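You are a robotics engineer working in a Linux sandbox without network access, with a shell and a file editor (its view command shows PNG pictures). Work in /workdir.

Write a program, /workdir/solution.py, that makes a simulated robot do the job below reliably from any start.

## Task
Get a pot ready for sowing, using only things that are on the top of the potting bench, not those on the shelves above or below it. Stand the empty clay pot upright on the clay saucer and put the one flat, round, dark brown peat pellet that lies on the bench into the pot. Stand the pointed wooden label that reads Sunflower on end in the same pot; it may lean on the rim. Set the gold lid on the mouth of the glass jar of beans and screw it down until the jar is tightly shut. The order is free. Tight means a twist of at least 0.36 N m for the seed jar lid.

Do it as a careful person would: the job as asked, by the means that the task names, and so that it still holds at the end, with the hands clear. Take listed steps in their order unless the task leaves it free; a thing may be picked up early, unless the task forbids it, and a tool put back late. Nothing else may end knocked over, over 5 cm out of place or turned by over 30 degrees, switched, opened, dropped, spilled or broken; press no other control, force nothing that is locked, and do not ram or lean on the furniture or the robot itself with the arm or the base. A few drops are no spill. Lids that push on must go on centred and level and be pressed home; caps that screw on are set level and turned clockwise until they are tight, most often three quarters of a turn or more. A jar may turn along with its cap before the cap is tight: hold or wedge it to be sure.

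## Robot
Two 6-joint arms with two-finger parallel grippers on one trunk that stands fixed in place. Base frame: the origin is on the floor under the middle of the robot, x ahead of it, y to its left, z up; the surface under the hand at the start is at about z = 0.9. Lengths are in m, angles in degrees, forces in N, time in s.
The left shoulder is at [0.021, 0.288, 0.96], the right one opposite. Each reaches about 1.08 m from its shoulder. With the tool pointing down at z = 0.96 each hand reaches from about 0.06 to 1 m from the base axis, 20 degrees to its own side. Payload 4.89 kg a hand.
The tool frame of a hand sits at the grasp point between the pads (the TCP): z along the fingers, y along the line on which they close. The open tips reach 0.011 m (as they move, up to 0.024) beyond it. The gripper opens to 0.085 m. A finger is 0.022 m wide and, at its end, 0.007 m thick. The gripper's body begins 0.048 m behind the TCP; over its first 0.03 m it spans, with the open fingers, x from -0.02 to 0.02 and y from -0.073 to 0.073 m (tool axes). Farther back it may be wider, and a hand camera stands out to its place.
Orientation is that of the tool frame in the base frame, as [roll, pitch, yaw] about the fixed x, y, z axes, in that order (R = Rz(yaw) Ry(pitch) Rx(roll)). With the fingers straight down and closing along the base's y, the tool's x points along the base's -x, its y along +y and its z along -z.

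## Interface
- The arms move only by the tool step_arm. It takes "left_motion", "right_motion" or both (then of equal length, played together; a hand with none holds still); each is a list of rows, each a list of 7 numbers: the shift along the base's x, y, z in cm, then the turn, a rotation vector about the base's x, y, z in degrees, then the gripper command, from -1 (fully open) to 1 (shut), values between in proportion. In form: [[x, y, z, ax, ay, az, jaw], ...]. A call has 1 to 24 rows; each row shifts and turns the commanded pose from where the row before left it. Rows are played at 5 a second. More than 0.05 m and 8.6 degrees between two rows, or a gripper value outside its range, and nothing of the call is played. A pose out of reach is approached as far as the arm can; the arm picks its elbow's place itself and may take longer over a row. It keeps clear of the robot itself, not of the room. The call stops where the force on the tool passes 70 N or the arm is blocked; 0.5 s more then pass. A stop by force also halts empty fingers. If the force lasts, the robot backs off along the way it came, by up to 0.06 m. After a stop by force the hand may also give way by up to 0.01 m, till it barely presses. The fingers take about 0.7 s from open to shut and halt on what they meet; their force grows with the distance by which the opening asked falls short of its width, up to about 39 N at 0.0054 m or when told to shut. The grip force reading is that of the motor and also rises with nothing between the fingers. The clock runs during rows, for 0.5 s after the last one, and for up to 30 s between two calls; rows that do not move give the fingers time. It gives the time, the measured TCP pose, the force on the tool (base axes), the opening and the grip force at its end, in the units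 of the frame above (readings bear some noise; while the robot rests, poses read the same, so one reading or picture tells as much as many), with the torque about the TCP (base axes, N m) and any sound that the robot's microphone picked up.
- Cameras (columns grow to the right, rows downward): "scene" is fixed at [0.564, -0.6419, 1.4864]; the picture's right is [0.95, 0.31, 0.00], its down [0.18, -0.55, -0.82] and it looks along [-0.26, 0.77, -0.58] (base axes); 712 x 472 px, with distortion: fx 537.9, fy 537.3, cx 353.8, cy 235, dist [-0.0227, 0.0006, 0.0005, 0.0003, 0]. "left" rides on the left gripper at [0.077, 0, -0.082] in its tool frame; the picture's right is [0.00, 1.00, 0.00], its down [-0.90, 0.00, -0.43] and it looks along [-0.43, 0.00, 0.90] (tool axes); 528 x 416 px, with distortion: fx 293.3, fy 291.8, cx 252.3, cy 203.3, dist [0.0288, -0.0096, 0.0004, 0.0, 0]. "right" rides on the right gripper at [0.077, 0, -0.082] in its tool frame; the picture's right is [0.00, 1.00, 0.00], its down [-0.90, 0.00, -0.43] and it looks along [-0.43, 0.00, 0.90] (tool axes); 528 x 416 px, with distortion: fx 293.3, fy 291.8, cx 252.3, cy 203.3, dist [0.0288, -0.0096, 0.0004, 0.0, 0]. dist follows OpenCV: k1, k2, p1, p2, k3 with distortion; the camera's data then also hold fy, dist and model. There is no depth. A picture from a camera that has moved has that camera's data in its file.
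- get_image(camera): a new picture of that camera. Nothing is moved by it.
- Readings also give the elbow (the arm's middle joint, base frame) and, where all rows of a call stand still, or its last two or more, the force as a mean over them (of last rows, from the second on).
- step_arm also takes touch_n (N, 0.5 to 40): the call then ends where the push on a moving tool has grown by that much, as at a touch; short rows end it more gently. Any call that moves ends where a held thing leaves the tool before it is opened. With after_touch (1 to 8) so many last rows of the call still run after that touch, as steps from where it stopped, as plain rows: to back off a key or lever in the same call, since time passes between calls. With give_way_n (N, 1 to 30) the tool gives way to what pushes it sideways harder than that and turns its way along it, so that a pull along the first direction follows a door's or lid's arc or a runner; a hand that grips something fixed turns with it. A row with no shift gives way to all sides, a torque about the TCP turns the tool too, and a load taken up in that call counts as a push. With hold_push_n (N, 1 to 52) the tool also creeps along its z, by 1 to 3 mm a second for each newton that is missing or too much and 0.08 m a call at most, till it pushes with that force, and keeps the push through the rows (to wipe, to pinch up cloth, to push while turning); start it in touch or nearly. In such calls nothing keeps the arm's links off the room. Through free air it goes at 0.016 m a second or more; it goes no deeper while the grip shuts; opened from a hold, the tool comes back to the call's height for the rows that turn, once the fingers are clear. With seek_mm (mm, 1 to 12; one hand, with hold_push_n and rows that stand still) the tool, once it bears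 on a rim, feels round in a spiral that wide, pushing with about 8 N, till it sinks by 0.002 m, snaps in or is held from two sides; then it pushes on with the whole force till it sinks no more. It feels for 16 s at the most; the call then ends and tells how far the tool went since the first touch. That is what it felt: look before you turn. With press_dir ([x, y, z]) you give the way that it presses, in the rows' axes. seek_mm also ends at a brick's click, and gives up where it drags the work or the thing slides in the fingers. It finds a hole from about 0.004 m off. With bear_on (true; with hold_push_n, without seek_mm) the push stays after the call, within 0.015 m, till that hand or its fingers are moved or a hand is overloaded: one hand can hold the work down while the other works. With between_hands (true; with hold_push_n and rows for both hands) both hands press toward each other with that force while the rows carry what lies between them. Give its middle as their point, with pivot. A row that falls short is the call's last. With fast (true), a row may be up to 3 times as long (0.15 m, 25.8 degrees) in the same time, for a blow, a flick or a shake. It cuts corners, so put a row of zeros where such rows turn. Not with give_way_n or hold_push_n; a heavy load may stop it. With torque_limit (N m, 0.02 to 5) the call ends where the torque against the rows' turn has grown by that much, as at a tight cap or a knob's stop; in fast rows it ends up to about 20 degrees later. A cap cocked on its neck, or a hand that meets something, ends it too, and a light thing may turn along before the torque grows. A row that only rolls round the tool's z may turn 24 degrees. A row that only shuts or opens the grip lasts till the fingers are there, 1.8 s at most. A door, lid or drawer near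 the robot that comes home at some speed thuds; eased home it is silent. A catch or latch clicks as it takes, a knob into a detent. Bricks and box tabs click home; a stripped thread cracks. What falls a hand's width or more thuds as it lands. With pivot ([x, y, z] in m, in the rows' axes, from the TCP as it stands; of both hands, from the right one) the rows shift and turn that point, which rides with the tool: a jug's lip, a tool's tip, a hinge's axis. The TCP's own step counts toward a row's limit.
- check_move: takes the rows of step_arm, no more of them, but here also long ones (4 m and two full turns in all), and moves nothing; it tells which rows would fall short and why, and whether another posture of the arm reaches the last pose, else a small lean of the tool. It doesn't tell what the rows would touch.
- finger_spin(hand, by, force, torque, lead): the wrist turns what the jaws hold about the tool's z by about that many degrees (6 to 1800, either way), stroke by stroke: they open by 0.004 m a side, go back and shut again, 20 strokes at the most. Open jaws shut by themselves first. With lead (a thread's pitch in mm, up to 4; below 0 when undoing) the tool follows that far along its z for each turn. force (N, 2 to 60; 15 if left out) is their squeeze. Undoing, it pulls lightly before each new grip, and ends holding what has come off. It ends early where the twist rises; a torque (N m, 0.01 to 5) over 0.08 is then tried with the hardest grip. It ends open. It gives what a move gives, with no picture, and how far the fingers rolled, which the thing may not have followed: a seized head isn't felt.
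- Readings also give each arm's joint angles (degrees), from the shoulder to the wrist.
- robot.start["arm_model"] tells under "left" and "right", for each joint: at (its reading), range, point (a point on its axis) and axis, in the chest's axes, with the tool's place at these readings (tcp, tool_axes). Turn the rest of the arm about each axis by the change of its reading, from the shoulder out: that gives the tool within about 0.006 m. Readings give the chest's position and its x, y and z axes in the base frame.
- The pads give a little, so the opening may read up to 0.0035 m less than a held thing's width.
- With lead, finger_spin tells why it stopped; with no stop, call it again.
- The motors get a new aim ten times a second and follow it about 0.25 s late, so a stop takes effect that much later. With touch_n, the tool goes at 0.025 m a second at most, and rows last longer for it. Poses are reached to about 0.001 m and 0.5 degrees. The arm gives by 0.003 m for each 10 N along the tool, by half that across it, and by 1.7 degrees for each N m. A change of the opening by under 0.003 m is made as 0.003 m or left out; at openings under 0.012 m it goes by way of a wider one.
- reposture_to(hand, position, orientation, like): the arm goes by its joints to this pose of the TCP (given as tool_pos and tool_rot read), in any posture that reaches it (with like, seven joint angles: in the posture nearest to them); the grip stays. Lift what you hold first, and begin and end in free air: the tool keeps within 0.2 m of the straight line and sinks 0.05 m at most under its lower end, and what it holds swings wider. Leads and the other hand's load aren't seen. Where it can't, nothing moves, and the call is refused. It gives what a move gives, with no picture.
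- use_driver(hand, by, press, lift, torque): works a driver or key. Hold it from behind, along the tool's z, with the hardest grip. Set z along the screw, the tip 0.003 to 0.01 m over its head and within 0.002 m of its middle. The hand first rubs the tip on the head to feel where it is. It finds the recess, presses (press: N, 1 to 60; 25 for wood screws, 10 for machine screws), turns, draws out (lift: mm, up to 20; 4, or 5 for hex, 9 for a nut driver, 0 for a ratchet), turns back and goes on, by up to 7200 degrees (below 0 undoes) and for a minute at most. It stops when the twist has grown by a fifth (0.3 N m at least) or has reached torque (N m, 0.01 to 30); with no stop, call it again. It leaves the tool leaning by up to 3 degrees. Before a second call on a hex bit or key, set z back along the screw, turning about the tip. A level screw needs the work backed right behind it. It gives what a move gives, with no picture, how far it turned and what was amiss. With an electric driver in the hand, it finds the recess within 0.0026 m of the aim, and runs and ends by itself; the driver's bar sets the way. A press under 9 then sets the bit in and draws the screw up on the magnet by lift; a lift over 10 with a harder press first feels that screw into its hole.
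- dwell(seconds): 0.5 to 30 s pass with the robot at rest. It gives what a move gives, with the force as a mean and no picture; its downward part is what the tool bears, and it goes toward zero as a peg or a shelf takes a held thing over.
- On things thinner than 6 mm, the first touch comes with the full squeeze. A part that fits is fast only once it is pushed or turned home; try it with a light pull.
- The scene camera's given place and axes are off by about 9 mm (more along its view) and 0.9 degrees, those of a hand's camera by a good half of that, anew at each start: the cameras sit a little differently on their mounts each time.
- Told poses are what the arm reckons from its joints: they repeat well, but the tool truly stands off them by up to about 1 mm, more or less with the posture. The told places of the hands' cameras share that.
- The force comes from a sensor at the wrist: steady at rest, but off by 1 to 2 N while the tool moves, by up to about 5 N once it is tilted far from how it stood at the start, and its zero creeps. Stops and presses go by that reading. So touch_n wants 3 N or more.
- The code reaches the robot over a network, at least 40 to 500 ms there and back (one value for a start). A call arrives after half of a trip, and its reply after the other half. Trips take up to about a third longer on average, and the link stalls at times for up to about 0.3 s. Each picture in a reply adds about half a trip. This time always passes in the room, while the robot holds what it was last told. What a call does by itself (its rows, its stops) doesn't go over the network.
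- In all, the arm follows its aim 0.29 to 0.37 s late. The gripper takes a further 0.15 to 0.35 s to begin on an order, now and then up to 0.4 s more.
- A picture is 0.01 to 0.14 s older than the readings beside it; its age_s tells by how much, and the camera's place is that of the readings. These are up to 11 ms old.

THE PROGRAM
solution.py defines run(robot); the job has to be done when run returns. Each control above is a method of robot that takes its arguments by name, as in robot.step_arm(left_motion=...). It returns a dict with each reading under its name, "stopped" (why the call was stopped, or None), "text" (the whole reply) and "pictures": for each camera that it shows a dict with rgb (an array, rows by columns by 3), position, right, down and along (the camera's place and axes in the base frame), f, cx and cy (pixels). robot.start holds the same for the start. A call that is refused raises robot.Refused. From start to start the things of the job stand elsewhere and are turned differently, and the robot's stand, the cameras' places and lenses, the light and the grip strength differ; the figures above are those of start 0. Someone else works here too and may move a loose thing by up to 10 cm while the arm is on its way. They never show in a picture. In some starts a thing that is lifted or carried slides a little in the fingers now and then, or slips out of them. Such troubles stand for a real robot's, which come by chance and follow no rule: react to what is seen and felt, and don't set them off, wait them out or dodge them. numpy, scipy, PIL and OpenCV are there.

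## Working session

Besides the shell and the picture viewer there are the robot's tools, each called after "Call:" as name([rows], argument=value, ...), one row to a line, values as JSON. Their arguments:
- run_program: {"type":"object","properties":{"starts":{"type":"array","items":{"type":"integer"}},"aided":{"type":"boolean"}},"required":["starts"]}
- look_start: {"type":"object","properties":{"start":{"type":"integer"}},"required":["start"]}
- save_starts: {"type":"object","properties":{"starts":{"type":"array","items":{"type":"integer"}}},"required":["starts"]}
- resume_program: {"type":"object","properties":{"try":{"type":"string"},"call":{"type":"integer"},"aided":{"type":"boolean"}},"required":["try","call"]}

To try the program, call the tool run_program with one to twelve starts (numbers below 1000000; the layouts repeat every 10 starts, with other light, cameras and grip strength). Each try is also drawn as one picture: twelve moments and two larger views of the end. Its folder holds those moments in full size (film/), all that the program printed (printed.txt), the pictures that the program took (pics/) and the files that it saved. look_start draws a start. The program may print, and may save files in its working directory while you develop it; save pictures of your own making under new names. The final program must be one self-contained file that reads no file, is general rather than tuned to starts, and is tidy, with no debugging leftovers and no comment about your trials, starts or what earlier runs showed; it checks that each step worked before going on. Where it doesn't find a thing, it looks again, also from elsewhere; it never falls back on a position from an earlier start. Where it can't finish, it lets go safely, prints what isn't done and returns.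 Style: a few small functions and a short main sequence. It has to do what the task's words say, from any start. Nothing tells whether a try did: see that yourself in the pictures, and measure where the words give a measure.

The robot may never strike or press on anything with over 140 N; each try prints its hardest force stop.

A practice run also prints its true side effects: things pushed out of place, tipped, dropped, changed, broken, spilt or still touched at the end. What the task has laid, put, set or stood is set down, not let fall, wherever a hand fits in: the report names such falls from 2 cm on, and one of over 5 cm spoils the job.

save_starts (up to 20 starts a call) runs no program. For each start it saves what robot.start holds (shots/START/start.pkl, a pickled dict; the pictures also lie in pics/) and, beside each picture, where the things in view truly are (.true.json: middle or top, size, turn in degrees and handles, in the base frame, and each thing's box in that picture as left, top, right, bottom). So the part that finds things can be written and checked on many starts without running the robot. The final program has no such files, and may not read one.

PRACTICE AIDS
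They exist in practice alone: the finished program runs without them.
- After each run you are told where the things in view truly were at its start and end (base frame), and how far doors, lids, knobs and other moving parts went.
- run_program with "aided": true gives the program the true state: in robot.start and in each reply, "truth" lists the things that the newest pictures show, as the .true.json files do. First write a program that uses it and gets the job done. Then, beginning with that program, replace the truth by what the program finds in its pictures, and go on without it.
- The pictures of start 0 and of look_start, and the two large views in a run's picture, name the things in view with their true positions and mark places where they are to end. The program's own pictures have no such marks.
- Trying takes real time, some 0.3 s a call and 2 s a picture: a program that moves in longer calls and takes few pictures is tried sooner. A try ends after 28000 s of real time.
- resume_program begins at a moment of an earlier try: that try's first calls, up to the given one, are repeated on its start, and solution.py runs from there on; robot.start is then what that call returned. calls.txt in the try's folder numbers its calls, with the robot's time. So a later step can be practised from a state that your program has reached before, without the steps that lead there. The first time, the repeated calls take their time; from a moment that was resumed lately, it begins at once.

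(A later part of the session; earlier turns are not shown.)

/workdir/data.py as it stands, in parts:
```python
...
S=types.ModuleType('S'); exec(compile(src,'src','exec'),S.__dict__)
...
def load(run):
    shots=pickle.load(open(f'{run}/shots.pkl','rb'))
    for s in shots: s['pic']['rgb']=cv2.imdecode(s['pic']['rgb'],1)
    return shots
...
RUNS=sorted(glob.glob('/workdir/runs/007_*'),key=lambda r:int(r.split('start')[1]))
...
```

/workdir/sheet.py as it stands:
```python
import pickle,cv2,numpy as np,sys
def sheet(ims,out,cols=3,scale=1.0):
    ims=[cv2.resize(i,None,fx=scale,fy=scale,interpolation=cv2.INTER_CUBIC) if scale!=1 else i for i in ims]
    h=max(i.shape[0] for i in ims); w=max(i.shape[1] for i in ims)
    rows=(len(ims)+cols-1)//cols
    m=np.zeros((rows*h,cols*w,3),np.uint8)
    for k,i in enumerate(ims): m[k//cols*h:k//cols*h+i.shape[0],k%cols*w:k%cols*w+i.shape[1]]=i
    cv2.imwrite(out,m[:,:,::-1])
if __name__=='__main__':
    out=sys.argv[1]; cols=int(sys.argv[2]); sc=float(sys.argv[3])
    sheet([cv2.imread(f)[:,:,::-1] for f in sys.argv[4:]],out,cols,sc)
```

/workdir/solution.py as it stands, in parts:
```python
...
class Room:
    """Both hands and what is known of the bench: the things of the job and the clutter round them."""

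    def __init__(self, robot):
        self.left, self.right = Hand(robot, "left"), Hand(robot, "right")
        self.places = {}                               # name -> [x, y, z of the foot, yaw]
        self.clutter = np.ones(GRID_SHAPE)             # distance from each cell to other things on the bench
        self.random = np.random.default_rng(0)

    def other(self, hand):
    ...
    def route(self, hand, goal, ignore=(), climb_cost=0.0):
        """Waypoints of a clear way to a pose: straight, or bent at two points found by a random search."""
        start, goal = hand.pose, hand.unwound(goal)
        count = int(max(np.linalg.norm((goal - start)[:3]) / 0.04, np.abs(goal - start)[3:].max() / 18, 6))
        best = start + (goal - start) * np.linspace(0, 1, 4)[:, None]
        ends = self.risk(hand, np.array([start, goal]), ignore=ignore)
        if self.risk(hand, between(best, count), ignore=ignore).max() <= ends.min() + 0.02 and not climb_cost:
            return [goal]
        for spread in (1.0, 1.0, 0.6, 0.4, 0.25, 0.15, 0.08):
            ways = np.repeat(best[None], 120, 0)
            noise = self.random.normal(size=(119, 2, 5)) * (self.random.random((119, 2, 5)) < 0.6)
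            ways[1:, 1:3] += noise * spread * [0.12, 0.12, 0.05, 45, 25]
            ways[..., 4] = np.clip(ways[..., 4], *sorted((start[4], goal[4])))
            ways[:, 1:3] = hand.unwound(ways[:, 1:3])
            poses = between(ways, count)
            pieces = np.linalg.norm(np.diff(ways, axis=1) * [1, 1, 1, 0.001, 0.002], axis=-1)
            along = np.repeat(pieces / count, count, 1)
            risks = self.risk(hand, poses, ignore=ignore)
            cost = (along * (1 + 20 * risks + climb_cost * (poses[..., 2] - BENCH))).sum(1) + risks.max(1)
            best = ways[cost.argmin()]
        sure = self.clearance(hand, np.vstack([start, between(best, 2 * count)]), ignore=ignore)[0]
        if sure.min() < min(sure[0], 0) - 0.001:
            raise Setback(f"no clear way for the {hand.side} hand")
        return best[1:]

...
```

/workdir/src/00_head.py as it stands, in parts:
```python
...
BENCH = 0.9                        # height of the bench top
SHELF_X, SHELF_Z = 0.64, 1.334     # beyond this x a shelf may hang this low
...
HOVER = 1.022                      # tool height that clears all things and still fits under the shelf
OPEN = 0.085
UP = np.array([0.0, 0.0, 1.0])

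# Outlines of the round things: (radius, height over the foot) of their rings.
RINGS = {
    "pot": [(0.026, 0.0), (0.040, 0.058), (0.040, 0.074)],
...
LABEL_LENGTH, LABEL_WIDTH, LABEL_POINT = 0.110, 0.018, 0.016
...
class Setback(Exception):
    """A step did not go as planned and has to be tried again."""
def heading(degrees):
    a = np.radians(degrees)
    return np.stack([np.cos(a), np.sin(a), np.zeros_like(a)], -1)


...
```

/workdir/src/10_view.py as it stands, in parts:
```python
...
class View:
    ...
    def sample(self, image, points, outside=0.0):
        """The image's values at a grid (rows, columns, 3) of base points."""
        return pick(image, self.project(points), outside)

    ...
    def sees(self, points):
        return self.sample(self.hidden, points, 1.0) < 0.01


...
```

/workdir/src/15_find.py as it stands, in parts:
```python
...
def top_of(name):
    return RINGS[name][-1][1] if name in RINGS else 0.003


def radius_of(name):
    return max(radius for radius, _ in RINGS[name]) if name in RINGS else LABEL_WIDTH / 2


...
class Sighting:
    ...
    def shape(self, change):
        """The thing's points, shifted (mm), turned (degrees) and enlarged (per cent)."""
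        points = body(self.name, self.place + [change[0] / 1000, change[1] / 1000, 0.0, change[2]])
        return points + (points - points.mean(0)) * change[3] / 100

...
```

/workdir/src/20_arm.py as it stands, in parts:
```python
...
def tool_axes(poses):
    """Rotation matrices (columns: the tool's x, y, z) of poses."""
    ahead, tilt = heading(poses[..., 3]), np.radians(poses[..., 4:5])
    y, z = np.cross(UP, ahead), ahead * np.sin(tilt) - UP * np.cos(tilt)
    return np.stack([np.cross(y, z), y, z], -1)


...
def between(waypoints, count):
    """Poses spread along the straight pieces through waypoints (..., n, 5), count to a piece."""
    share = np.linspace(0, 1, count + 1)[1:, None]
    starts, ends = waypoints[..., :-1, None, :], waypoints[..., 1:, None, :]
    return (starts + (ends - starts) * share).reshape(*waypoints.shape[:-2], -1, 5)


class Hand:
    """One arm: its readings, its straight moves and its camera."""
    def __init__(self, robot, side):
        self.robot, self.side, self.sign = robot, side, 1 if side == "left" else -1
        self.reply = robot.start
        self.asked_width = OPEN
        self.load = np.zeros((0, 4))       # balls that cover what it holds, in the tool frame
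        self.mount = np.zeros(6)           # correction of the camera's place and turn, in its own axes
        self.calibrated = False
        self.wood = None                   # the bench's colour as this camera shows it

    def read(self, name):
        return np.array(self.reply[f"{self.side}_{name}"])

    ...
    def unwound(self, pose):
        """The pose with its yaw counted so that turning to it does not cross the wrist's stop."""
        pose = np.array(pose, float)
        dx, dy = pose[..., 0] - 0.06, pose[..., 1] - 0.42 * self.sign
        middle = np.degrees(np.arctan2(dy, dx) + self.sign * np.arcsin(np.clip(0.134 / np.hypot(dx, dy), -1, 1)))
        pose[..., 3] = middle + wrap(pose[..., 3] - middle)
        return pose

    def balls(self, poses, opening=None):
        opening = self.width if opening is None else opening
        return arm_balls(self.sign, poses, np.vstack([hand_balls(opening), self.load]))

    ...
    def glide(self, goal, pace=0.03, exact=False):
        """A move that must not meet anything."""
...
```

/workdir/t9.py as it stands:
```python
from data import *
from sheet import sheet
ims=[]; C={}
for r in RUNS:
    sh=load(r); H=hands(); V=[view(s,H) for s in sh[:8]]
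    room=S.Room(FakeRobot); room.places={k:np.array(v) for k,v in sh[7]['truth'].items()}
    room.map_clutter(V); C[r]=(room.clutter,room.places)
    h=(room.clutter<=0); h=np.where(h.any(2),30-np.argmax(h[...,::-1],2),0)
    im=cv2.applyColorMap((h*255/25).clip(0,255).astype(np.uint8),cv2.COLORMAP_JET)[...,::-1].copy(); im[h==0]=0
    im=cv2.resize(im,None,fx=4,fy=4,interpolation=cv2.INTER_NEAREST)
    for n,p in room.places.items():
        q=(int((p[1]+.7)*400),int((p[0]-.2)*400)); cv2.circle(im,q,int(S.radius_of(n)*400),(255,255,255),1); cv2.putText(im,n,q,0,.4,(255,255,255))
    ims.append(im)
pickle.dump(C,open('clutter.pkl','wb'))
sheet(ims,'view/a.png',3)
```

View /workdir/view/a.png

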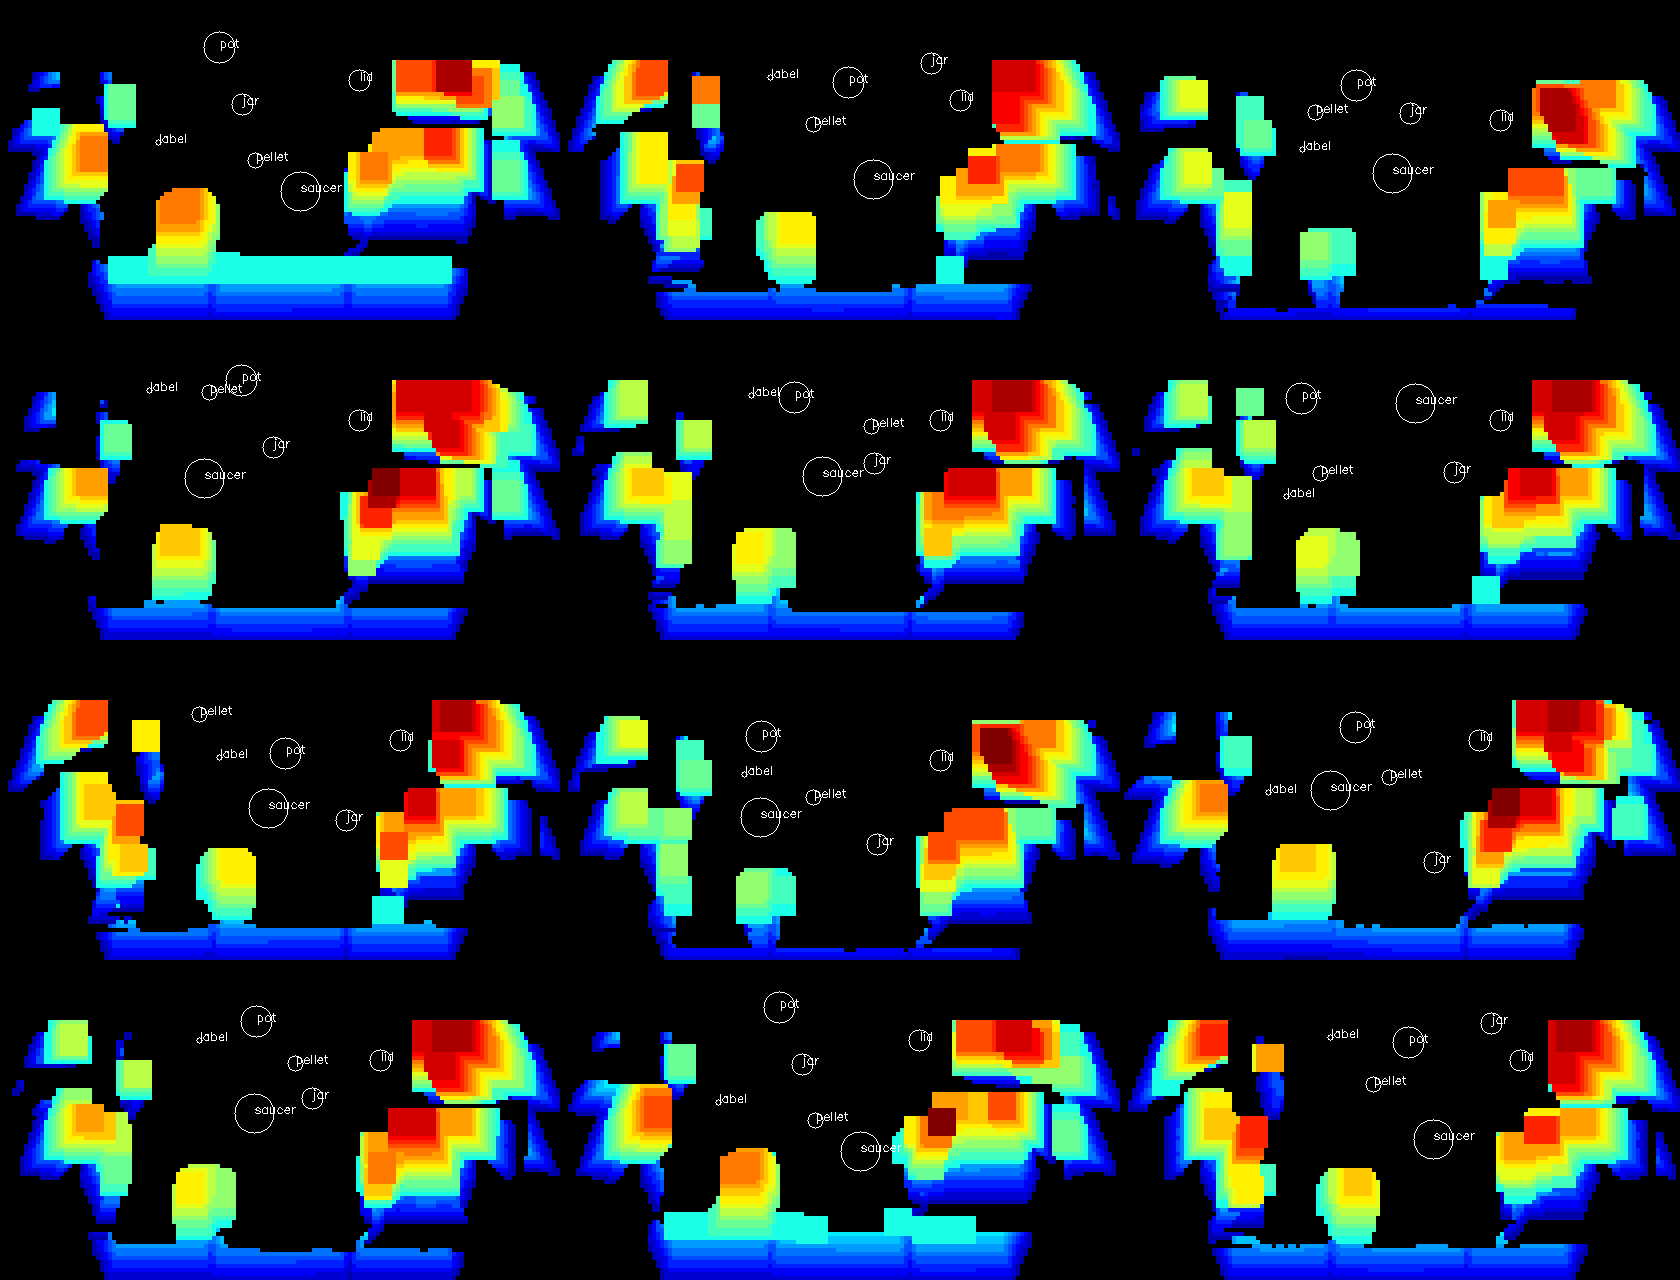

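```bash
cd /workdir && cat exp/e5.py exp/base.py; cat runs/006_start0/printed.txt | head -60
```

```text
def get(robot, h, n):
    r = robot.get_image(camera=h.side)
    return [t for t in r['truth'] if t['name'] == n and t['centre'][2] < 1.3][0]
def run(robot):
    T = truth(robot)
    L, R = Hand(robot, 'left'), Hand(robot, 'right')
    c = T['seed jar lid']['centre']; j = T['seed jar']['centre']
    R.move([0.35, -0.25, 1.15], down(0))
    L.grip(0.075); L.move([c[0], c[1], 1.0], down(-85)); c = get(robot, L, 'seed jar lid')['centre']
    L.move([c[0], c[1], 0.9225]); L.move([c[0], c[1], 0.9225]); L.grip(0); L.move([c[0], c[1], 1.022])
    L.move([j[0], j[1], 1.022]); j = get(robot, L, 'seed jar')['centre']; L.move([j[0], j[1], 1.022])
    L.move([j[0], j[1], 0.99], step=0.002, touch_n=4); L.show('touch')
    L.rows([[0, 0, 0, 0, 0, 0, 1]] * 5, hold_push_n=5, seek_mm=3); L.show('seek'); extra(L.r); tr(L.r, 'seed jar', 'seed jar lid')
    H = down(60, 60); z = H.apply([0, 0, 1]); a = np.array([z[0], z[1], 0]) / np.hypot(z[0], z[1])
    goal = np.array([L.pos[0], L.pos[1], 0.955]) - 0.008 * a
    R.move(goal - 0.08 * a + [0, 0, 0.1], H); R.move(goal - 0.08 * a); R.show('pre'); robot.get_image(camera='right')
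    R.move(goal, step=0.01, touch_n=5); R.show('at'); extra(R.r); R.move(goal); R.grip(0); R.show('hold'); L.r = R.r; L.show('L'); robot.get_image(camera='right')
    tr(R.r, 'seed jar', 'seed jar lid')
    for s in (1, -1):
        r = robot.check_move(left_motion=[[0, 0, 0, 0, 0, 8.0 * s, 1.0]] * 14); print(r['text'][:700])
    for k in range(9):
        L.rows([[0, 0, 0, 0, 0, -7, 1]] * 10, hold_push_n=8, torque_limit=0.6); L.show('turn'); tr(L.r, 'seed jar', 'seed jar lid'); extra(L.r)
        if L.r['stopped']: break
        L.grip(0.068); L.move(None, down(-85))
        L.grip(0)
    L.grip(0.075); R.r = L.r; R.grip(0.085); R.move(goal - 0.08 * a); R.move(goal - 0.08 * a + [0, 0, 0.1]); L.r = R.r
    L.move(L.pos + [0, 0, 0.03]); L.move([0.35, 0.35, 1.1], down(0)); R.r = L.r
    R.move([0.42, -0.2, 1.05], down(0)); l = get(robot, R, 'plant label')
    for k in range(2):
        a = np.radians(l['yaw']); u = -np.array([np.cos(a), np.sin(a), 0])
        g = np.array(l['centre']) - 0.036 * u
        yaw = np.degrees(np.arctan2(-u[1], -u[0]))
        R.move([g[0], g[1], 0.96], down(yaw)); l = get(robot, R, 'plant label')
    R.grip(0.03); R.move([g[0], g[1], 0.93]); R.move([g[0], g[1], 0.915], step=0.002, touch_n=4); R.show('table')
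    R.grip(0); R.show('label'); R.move(R.pos + [0, 0, 0.015], step=0.005); R.show('up'); tr(R.r, 'plant label')
    for k in range(2):
        R.move(None, down(yaw + 20)); R.move(None, down(yaw)); R.show('yawed'); tr(R.r, 'plant label')
    R.move([g[0], g[1], 1.03]); R.move([g[0], g[1], 1.03], down(yaw, 62)); R.show('tilted'); tr(robot.get_image(camera='right'), 'plant label')
    robot.dwell(seconds=10); R.move([g[0], g[1], 1.03], down(yaw, 0)); R.show('back'); tr(R.r, 'plant label')
import pickle, time
import numpy as np, cv2
from scipy.spatial.transform import Rotation as Rot

def down(yaw=0.0, tilt=0.0):
    """yaw 0: camera on the robot's side. tilt>0: fingers point away from the camera side."""
    return Rot.from_euler('z', yaw, degrees=True) * Rot.from_euler('y', -tilt, degrees=True) * Rot.from_matrix(np.diag([-1.0, 1.0, -1.0]))

class Hand:
    def __init__(s, robot, side):
        s.robot, s.side, s.jaw = robot, side, -1.0
        s.r = robot.start
        s.log = []
    def g(s, k): return s.r[f'{s.side}_{k}']
    @property
    def pos(s): return np.array(s.g('tool_pos'))
    @property
    def rot(s): return Rot.from_euler('xyz', s.g('tool_rot'), degrees=True)
    def rows(s, rows, **kw):
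        for i in range(0, len(rows), 24):
            s.r = s.robot.step_arm(**{f'{s.side}_motion': [[float(v) for v in r] for r in rows[i:i+24]]}, **kw)
            if s.r['stopped']: break
        return s.r
    def move(s, pos=None, rot=None, step=0.04, turn=8.0, **kw):
        d = np.zeros(3) if pos is None else np.array(pos) - s.pos
        w = np.zeros(3) if rot is None else (rot * s.rot.inv()).as_rotvec(degrees=True)
        n = int(max(1, np.ceil(np.linalg.norm(d) / step), np.ceil(np.linalg.norm(w) / turn)))
        return s.rows([[*(d * 100 / n), *(w / n), s.jaw]] * n, **kw)
    def grip(s, width):
        s.jaw = float(np.clip(1 - 2 * width / 0.085, -1, 1))
        return s.rows([[0] * 6 + [s.jaw]])
    def show(s, tag):
        print(tag, 't', s.r['t'], s.g('tool_pos'), s.g('tool_rot'), 'F', s.g('contact_force'), 'T', s.g('ft_torque'), 'w', s.g('grip_width'), 'ff', s.g('finger_force'), 'stop', (s.r['stopped'] or '')[:90])

def truth(robot):
    T = {}
    for t in robot.start.get('truth', []):
        if 0.89 < t['centre'][2] < 1.1: T[t['name']] = t
    return T

def tr(r, *names):
    for t in r.get('truth', []):
        if any(t['name'] == n for n in names) and t['centre'][2] < 1.3:
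            print('    ', {k: v for k, v in t.items() if k not in ('box', 'size')})
def extra(r):
    print('    |', ' / '.join(l for l in r['text'].split('\n') if not l.startswith(('left_', 'right_', 'chest', 't:'))))
touch t 19.4 [0.5475, 0.082, 1.0042] [179.8, 0.0, 95.2] F [-0.3, -0.2, 0.3] T [0.04, -0.02, 0.02] w 0.0576 ff 38.4 stop stopped in row 11 (left hand): the force on the tool changed by as much as was asked; the 
seek t 36.9 [0.5509, 0.0825, 1.0042] [179.9, -0.1, 94.5] F [-1.2, 1.9, 4.2] T [0.1, 0.0, 0.01] w 0.0576 ff 38.7 stop 
    | left joints allow a turn about the tool's z of: [110.0, -230.0] / the left tool went since the first touch: [0.0034, 0.0005, 0.0001]
     {'name': 'seed jar', 'centre': [0.551, 0.083, 0.944], 'yaw': -62.0, 'tilt': 0, 'foot_top_z': [0.9, 0.988]}
     {'name': 'seed jar lid', 'centre': [0.551, 0.083, 0.988], 'yaw': 179.0, 'tilt': 0, 'foot_top_z': [0.981, 0.994]}
pre t 41.5 [0.5071, 0.0061, 0.9557] [-179.6, 60.0, -119.6] F [-0.1, 0.7, 0.7] T [-0.03, 0.01, -0.13] w 0.0851 ff 0.0 stop 
at t 46.0 [0.5461, 0.0756, 0.9546] [-179.6, 59.9, -119.6] F [-0.8, 0.0, 0.3] T [0.04, -0.08, -0.18] w 0.0851 ff 0.1 stop 
    | right joints allow a turn about the tool's z of: [190.0, -150.0]
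hold t 49.5 [0.5472, 0.0756, 0.9548] [-179.8, 60.1, -119.7] F [-0.1, -0.3, 0.9] T [-0.14, -0.17, -0.21] w 0.0583 ff 38.3 stop 
L t 49.5 [0.5511, 0.0821, 1.0042] [179.9, -0.1, 94.5] F [-0.4, 0.3, 4.5] T [0.13, 0.06, 0.0] w 0.0576 ff 38.7 stop 
     {'name': 'seed jar', 'centre': [0.551, 0.082, 0.944], 'yaw': -62.0, 'tilt': 0, 'foot_top_z': [0.9, 0.988]}
     {'name': 'seed jar lid', 'centre': [0.551, 0.082, 0.988], 'yaw': 179.0, 'tilt': 0, 'foot_top_z': [0.981, 0.994]}
every row is in reach
every row is in reach
turn t 53.4 [0.551, 0.0822, 1.0034] [180.0, 0.0, 25.2] F [-2.1, 1.9, 6.8] T [0.14, 0.01, 0.07] w 0.0576 ff 38.4 stop 
     {'name': 'seed jar', 'centre': [0.551, 0.082, 0.944], 'yaw': -63.0, 'tilt': 0, 'foot_top_z': [0.9, 0.988]}
     {'name': 'seed jar lid', 'centre': [0.551, 0.082, 0.987], 'yaw': 110.0, 'tilt': 0, 'foot_top_z': [0.981, 0.993]}
    | left joints allow a turn about the tool's z of: [40.0, -300.0]
turn t 63.5 [0.5508, 0.0824, 1.0001] [180.0, -0.1, 25.0] F [-1.4, 1.8, 9.3] T [0.05, 0.02, 0.06] w 0.058 ff 38.8 stop 
     {'name': 'seed jar', 'centre': [0.551, 0.082, 0.944], 'yaw': -63.0, 'tilt': 0, 'foot_top_z': [0.9, 0.988]}
     {'name': 'seed jar lid', 'centre': [0.551, 0.082, 0.986], 'yaw': 40.0, 'tilt': 0, 'foot_top_z': [0.98, 0.992]}
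    | left joints allow a turn about the tool's z of: [40.0, -300.0]
turn t 73.2 [0.5506, 0.0823, 0.9969] [-179.9, -0.1, 25.6] F [0.5, 0.9, 6.2] T [-0.04, 0.03, 0.17] w 0.0576 ff 38.3 stop 
     {'name': 'seed jar', 'centre': [0.552, 0.082, 0.944], 'yaw': -63.0, 'tilt': 0, 'foot_top_z': [0.9, 0.988]}
     {'name': 'seed jar lid', 'centre': [0.552, 0.082, 0.985], 'yaw': -29.0, 'tilt': 0, 'foot_top_z': [0.979, 0.991]}
    | left joints allow a turn about the tool's z of: [40.0, -300.0]
turn t 82.8 [0.5516, 0.0821, 0.9958] [-179.9, 0.0, 37.9] F [-0.5, 1.9, 0.3] T [0.03, 0.03, -0.45] w 0.0576 ff 38.7 stop stopped in row 9 (left hand): the torque grew by the amount asked; the commanded pose is n
     {'name': 'seed jar', 'centre': [0.551, 0.082, 0.944], 'yaw': -62.0, 'tilt': 0, 'foot_top_z': [0.9, 0.988]}
     {'name': 'seed jar lid', 'centre': [0.551, 0.082, 0.985], 'yaw': -85.0, 'tilt': 0, 'foot_top_z': [0.979, 0.991]}
    | left joints allow a turn about the tool's z of: [50.0, -290.0] / stopped in row 9 (left hand): the torque grew by the amount asked; the commanded pose is now the measured one
table t 108.7 [0.4199, -0.1657, 0.9237] [-180.0, -0.2, 87.4] F [0.6, 0.2, 0.5] T [0.0, 0.05, 0.03] w 0.0304 ff 0.1 stop stopped in row 6 (right hand): the force on the tool changed by as much as was asked; the 
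label t 110.3 [0.4201, -0.1658, 0.9244] [-180.0, -0.2, 87.4] F [1.2, -0.3, 2.2] T [0.01, 0.07, 0.03] w 0.018 ff 38.9 stop 
up t 112.0 [0.4203, -0.1659, 0.9385] [-180.0, -0.2, 87.4] F [0.4, -0.7, -0.8] T [0.11, 0.05, -0.01] w 0.018 ff 38.6 stop 
     {'name': 'plant label', 'centre': [0.422, -0.13, 0.916], 'yaw': -92.0, 'tilt': 0, 'foot_top_z': [0.914, 0.917]}
yawed t 115.1 [0.4204, -0.1659, 0.9384] [179.9, 0.3, 87.4] F [0.2, 0.1, -0.4] T [-0.03, 0.02, -0.01] w 0.018 ff 38.8 stop 
     {'name': 'plant label', 'centre': [0.422, -0.131, 0.915], 'yaw': -93.0, 'tilt': 1, 'foot_top_z': [0.913, 0.917]}
yawed t 118.1 [0.4204, -0.166, 0.9382] [-179.9, -0.1, 86.9] F [0.3, 0.1, -0.2] T [0.0, 0.03, 0.01] w 0.018 ff 38.3 stop 
     {'name': 'plant label', 'centre': [0.422, -0.13, 0.915], 'yaw': -93.0, 'tilt': 0, 'foot_top_z': [0.914, 0.917]}
tilted t 122.1 [0.4201, -0.1664, 1.03] [179.9, 62.2, 87.1] F [0.7, -1.3, -2.7] T [-0.26, 0.06, -0.18] w 0.018 ff 38.5 stop 
     {'name': 'plant label', 'centre': [0.42, -0.17, 0.988], 'yaw': -93.0, 'tilt': 62, 'foot_top_z': [0.938, 1.037]}
back t 135.8 [0.421, -0.1651, 1.0297] [-179.9, -0.1, 87.1] F [0.6, -0.3, 0.1] T [0.04, 0.07, 0.0] w 0.018 ff 38.3 stop 
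     {'name': 'plant label', 'centre': [0.422, -0.13, 1.007], 'yaw': -93.0, 'tilt': 0, 'foot_top_z': [1.005, 1.009]}
```

```bash
cd /workdir && cat > src/30_room.py <<'E'


# ---------------------------------------------------------------- keeping clear

class Room:
    """Both hands and what is known of the bench: the things of the job and the clutter round them."""

    def __init__(self, robot):
        self.left, self.right = Hand(robot, "left"), Hand(robot, "right")
        self.places = {}                               # name -> [x, y, z of the foot, yaw] of what no hand holds
        self.clutter = np.ones(GRID_SHAPE)             # distance from each cell to other things on the bench
        self.pot_corner = None                         # a yaw along which the pot is widest
        self.setbacks = 0
        self.random = np.random.default_rng(0)

    def other(self, hand):
        return self.right if hand is self.left else self.left

    def map_clutter(self, views):
        """Clutter is what stands on the bench, is no thing of the job and shows bare wood in none of the views."""
        cells = GRID_ORIGIN + (np.moveaxis(np.indices(GRID_SHAPE), 0, -1) + 0.5) * GRID_CELL
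        rows = cells.reshape(GRID_SHAPE[0], -1, 3)
        shown, bare = np.zeros((2, *rows.shape[:2]), bool)
        for view in views:
            wood = (np.maximum(np.abs(view.red), np.abs(view.yellow)) < 0.1) & (view.light > -1.0)
            seen = view.sees(rows)
            shown |= seen
            bare |= seen & (view.sample(cv2.erode(wood.astype(np.float32), np.ones((7, 7))), rows) > 0.99)
        solid = (shown & ~bare).reshape(GRID_SHAPE) & (cells[..., 0] > 0.38)
        for name, place in self.places.items():
            solid &= np.hypot(cells[..., 0] - place[0], cells[..., 1] - place[1]) > radius_of(name) + 0.02
        solid = np.logical_and.accumulate(ndimage.binary_opening(solid, np.ones((2, 2, 1))), axis=2)
        solid[..., 9:] |= ndimage.binary_dilation(solid[..., 9:], np.ones((7, 7, 1)))      # tall things may overhang
        self.clutter = ndimage.distance_transform_edt(~solid, GRID_CELL) - GRID_CELL / 2

    def from_things(self, points, ignore):
        """Distance of points from the things of the job, taken as upright cylinders."""
        x, y, z = np.moveaxis(points, -1, 0)
        nearest = np.ones(x.shape)
        for name, place in self.places.items():
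            radius, top = radius_of(name), place[2] + top_of(name)
            if name == "label" and place[2] > BENCH:
                radius, top = 0.055, place[2] + LABEL_LENGTH
            if name not in ignore:
                nearest = np.minimum(nearest, past_corner(np.hypot(x - place[0], y - place[1]) - radius, z - top))
        return nearest

    def clearance(self, hand, poses, ignore=(), opening=None, other_pose=None):
        """Least distance (m) of an arm at poses from the sure obstacles, and its nearness to the roughly known clutter."""
        centres, radii, slack = hand.balls(poses, opening)
        x, y, z = np.moveaxis(centres, -1, 0)
        room = np.min([past_corner(SHELF_Z - z, SHELF_X - x) + 0.008, 0.89 - x, 0.66 - np.abs(y) + np.maximum(0.25 - x, 0),
                       z - BENCH + 0.015 * (radii < 0.015) + np.maximum(0.2 - x, 0), self.from_things(centres, ignore)], axis=0)
        if "arm" not in ignore:
            other = self.other(hand)
            others, sizes, _ = other.balls(other.pose if other_pose is None else other_pose)
            apart = cdist(centres.reshape(-1, 3), others) - sizes * np.where(sizes > 0.042, 1.25, 1.0)
            room = np.minimum(room, apart.min(1).reshape(room.shape))
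        cells = np.moveaxis((centres - GRID_ORIGIN) / GRID_CELL - 0.5, -1, 0)
        clutter = ndimage.map_coordinates(self.clutter, cells, order=1, mode="nearest") + np.maximum(cells[2] - GRID_SHAPE[2], 0) * GRID_CELL
        nearness = np.clip(1 - (clutter - radii) / 0.015, 0, 3) * np.interp(z - radii, [0.95, 1.0], [0.6, 0.08])
        return np.minimum((room - radii).min(-1), slack + 0.008), nearness.max(-1)

    def risk(self, hand, poses, **conditions):
        """0 for poses with room to spare, about 1 at a touch, and over 10 beyond."""
        sure, nearness = self.clearance(hand, poses, **conditions)
        return np.maximum(1 - sure / 0.015, 0)**2 + nearness + 10.0 * (sure < 0)

    def choose(self, costs, what):
        """The index of the lowest cost. After setbacks chance has a say, so that a new try differs from the last."""
        if costs.min() >= 10:
            raise Setback(f"no room to {what}")
        return np.argmin(costs + self.random.random(len(costs)) * min(0.1 * self.setbacks, 0.4))

    def route(self, hand, goal, ignore):
        """Waypoints of a clear way to a pose: straight, or bent at two points found by a random search."""
        start, goal = hand.pose, hand.unwound(goal)
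        count = int(max(np.linalg.norm((goal - start)[:3]) / 0.04, np.abs(goal - start)[3:].max() / 18, 6))
        best = start + (goal - start) * np.linspace(0, 1, 4)[:, None]
        ends = self.risk(hand, np.array([start, goal]), ignore=ignore)
        if self.risk(hand, between(best, count), ignore=ignore).max() <= ends.max() + 0.02 < 1:
            return [goal]
        for spread in (1.0, 1.0, 0.6, 0.4, 0.25, 0.15, 0.08):
            ways = np.repeat(best[None], 100, 0)
            noise = self.random.normal(size=(99, 2, 5)) * (self.random.random((99, 2, 5)) < 0.6)
            ways[1:, 1:3] += noise * spread * [0.12, 0.12, 0.05, 45, 25]
            ways[..., 4] = np.clip(ways[..., 4], *sorted((start[4], goal[4])))
            ways[:, 1:3] = hand.unwound(ways[:, 1:3])
            poses = between(ways, count)
            pieces = np.linalg.norm(np.diff(ways, axis=1) * [1, 1, 1, 0.001, 0.002], axis=-1)
            risks = self.risk(hand, poses, ignore=ignore)
            height = 20 * (poses[..., 2] - BENCH) * (hand.holds is not None)          # what is held is carried low
            best = ways[((np.repeat(pieces / count, count, 1) * (1 + 20 * risks + height)).sum(1) + risks.max(1)).argmin()]
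        sure = self.clearance(hand, np.vstack([start, between(best, 2 * count)]), ignore=ignore)[0]
        if sure.min() < min(sure[0], 0) - 0.001:
            raise Setback(f"no clear way for the {hand.side} hand")
        return best[1:]

    def go(self, hand, goal, ignore=(), exact=False):
        pace = 0.025 if hand.holds else 0.045
        *bends, last = self.route(hand, goal, ignore)
        for waypoint in bends:
            hand.glide(waypoint, pace)
        hand.glide(last, pace, exact)

    def park(self, hand):
        spot = np.array([0.34, 0.40 * hand.sign, 1.16, 0.0, 0.0])
        if np.linalg.norm(hand.pose[:3] - spot[:3]) > 0.02:
            self.go(hand, spot)


def past_corner(a, b):
    """Distance from a square corner for a point that lies a and b outside its two faces."""
    return np.where((a > 0) & (b > 0), np.hypot(a, b), np.maximum(a, b))


def poses_at(point, yaws, tilt=0.0, ahead=0.0):
    """Poses of the given yaws whose TCP lies so far ahead of a point."""
    yaws = np.asarray(yaws, float)
    return np.column_stack([point[:3] + ahead * heading(yaws), yaws, np.full(len(yaws), tilt)])


def at_height(poses, z):
    poses = np.array(poses, float)
    poses[..., 2] = z
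    return poses
E
python3 - <<'E'
p='/workdir/src/00_head.py'
s=open(p).read()
s=s.replace('from scipy.spatial.transform','from scipy.spatial.distance import cdist\nfrom scipy.spatial.transform')
s=s.replace('''UP = np.array([0.0, 0.0, 1.0])
''','''UP = np.array([0.0, 0.0, 1.0])
YAWS = np.arange(-180.0, 180.0, 10.0)
GRID_ORIGIN, GRID_CELL, GRID_SHAPE = np.array([0.20, -0.70, BENCH]), 0.01, (80, 140, 16)
''')
open(p,'w').write(s)
p='/workdir/src/20_arm.py'
s=open(p).read()
s=s.replace('''        self.load = np.zeros''','''        self.holds = None                  # the name of what it carries
        self.load = np.zeros''')
open(p,'w').write(s)
E
cat > src/50_jar.py <<'E'


# ---------------------------------------------------------------- the jar

HOLD_Z, SEATED_Z, STROKE = 0.955, 1.004, 70


def plan_screwing(room):
    """The hand that turns the lid, its yaw at the start of each stroke, and the other hand's pose round the jar."""
    jar, plans = room.places["jar"], []
    for turner in (room.left, room.right):
        holder = room.other(turner)
        holds = np.vstack([poses_at(at_height(jar, HOLD_Z), YAWS, tilt, -0.008) for tilt in (50, 58, 66)])
        ways = np.stack([holds - np.pad(back * heading(holds[:, 3]), ((0, 0), (0, 2))) for back in (0.0, 0.035, 0.07)])
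        costs = room.risk(holder, ways, ignore=("arm", "jar", "lid"), opening=OPEN).max(0) + 0.3 * (turner is room.right)
        turns = np.stack([poses_at(at_height(jar, z), YAWS) for z in (SEATED_Z, HOVER)])
        for k in np.argsort(costs)[:30]:
            risks = room.risk(turner, turns, ignore=("jar", "lid"), opening=0.066, other_pose=holds[k]).max(0)
            strokes = np.max([np.roll(risks, back) for back in range(STROKE // 10 + 1)], axis=0)
            plans.append((costs[k] + strokes.min(), turner, YAWS[strokes.argmin()], holds[k], costs[k]))
    return plans[room.choose(np.array([plan[0] for plan in plans]), "hold the jar")]
E
python3 t9.py; cat >> data.py <<'E'

def fake_room(r,C=None):
    C=C or pickle.load(open('/workdir/clutter.pkl','rb'))
    room=S.Room(FakeRobot); room.clutter,pl=C[r]; room.places={k:np.array(v) for k,v in pl.items()}
    for h in (room.left,room.right): put(h,[0.34,0.4*h.sign,1.16,0,0])
    return room
def put(h,pose,w=0.085):
    from scipy.spatial.transform import Rotation
    pose=np.array(pose,float)
    h.reply={f"{h.side}_tool_pos":pose[:3],f"{h.side}_tool_rot":Rotation.from_matrix(S.tool_axes(pose)).as_euler('xyz',degrees=True),f"{h.side}_grip_width":w}
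E
cat > t10.py <<'E'
from data import *
import time
np.set_printoptions(precision=3,suppress=True,linewidth=200)
for r in RUNS[:10]:
    room=fake_room(r)
    for order in (0,1):
        if order: room.places['pot']=room.places['saucer']+[0,0,.005,0]; del room.places['pellet']
        t=time.time()
        try:
            c,T,yaw,hold,c0=S.plan_screwing(room); print(r[-7:],order,room.places['jar'][:2],round(c,2),round(c0,2),T.side,yaw,hold,round(time.time()-t,2))
        except S.Setback as e: print(r,order,e)
E
python3 t10.py
```

```text
_start1 0 [ 0.461 -0.095] 0.11 0.0 left -40.0 [  0.464  -0.103   0.955 110.     58.   ] 0.12
_start1 1 [ 0.461 -0.095] 0.11 0.0 left -80.0 [ 0.458 -0.103  0.955 70.    58.   ] 0.11
_start2 0 [0.358 0.228] 0.11 0.0 left -90.0 [ 0.354  0.221  0.955 60.    58.   ] 0.11
_start2 1 [0.358 0.228] 0.11 0.0 left -90.0 [ 0.354  0.221  0.955 60.    58.   ] 0.11
_start3 0 [0.485 0.026] 0.11 0.0 left -20.0 [  0.49    0.02    0.955 130.     58.   ] 0.11
_start3 1 [0.485 0.026] 0.11 0.0 left -120.0 [ 0.477  0.023  0.955 20.    58.   ] 0.11
_start4 0 [ 0.519 -0.017] 0.11 0.0 left 10.0 [  0.527  -0.02    0.955 160.     58.   ] 0.11
_start4 1 [ 0.519 -0.017] 0.11 0.0 left -120.0 [ 0.511 -0.02   0.955 20.    58.   ] 0.11
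_start5 0 [0.559 0.086] 0.11 0.0 left 0.0 [  0.566   0.082   0.955 150.     58.   ] 0.11
_start5 1 [0.559 0.086] 0.12 0.01 left -110.0 [ 0.552  0.082  0.955 30.    58.   ] 0.11
_start6 0 [0.582 0.135] 0.11 0.0 left -40.0 [  0.585   0.127   0.955 110.     58.   ] 0.12
_start6 1 [0.582 0.135] 0.11 0.0 left -40.0 [  0.585   0.127   0.955 110.     58.   ] 0.11
_start7 0 [0.652 0.165] 0.38 0.24 left -40.0 [  0.655   0.157   0.955 110.     58.   ] 0.11
_start7 1 [0.652 0.165] 0.16 0.0 left -100.0 [ 0.646  0.16   0.955 40.    58.   ] 0.11
_start8 0 [0.71  0.093] 0.16 0.05 left -50.0 [  0.711   0.085   0.955 100.     58.   ] 0.11
_start8 1 [0.71  0.093] 0.11 0.0 left -110.0 [ 0.703  0.089  0.955 30.    58.   ] 0.11
_start9 0 [0.756 0.086] 0.11 0.0 left -100.0 [ 0.751  0.08   0.955 50.    58.   ] 0.11
_start9 1 [0.756 0.086] 0.35 0.24 left -50.0 [  0.757   0.078   0.955 100.     58.   ] 0.11
start10 0 [0.547 0.082] 0.11 0.0 left 0.0 [  0.554   0.078   0.955 150.     58.   ] 0.11
start10 1 [0.547 0.082] 0.11 0.0 left -110.0 [ 0.54   0.078  0.955 30.    58.   ] 0.11
```

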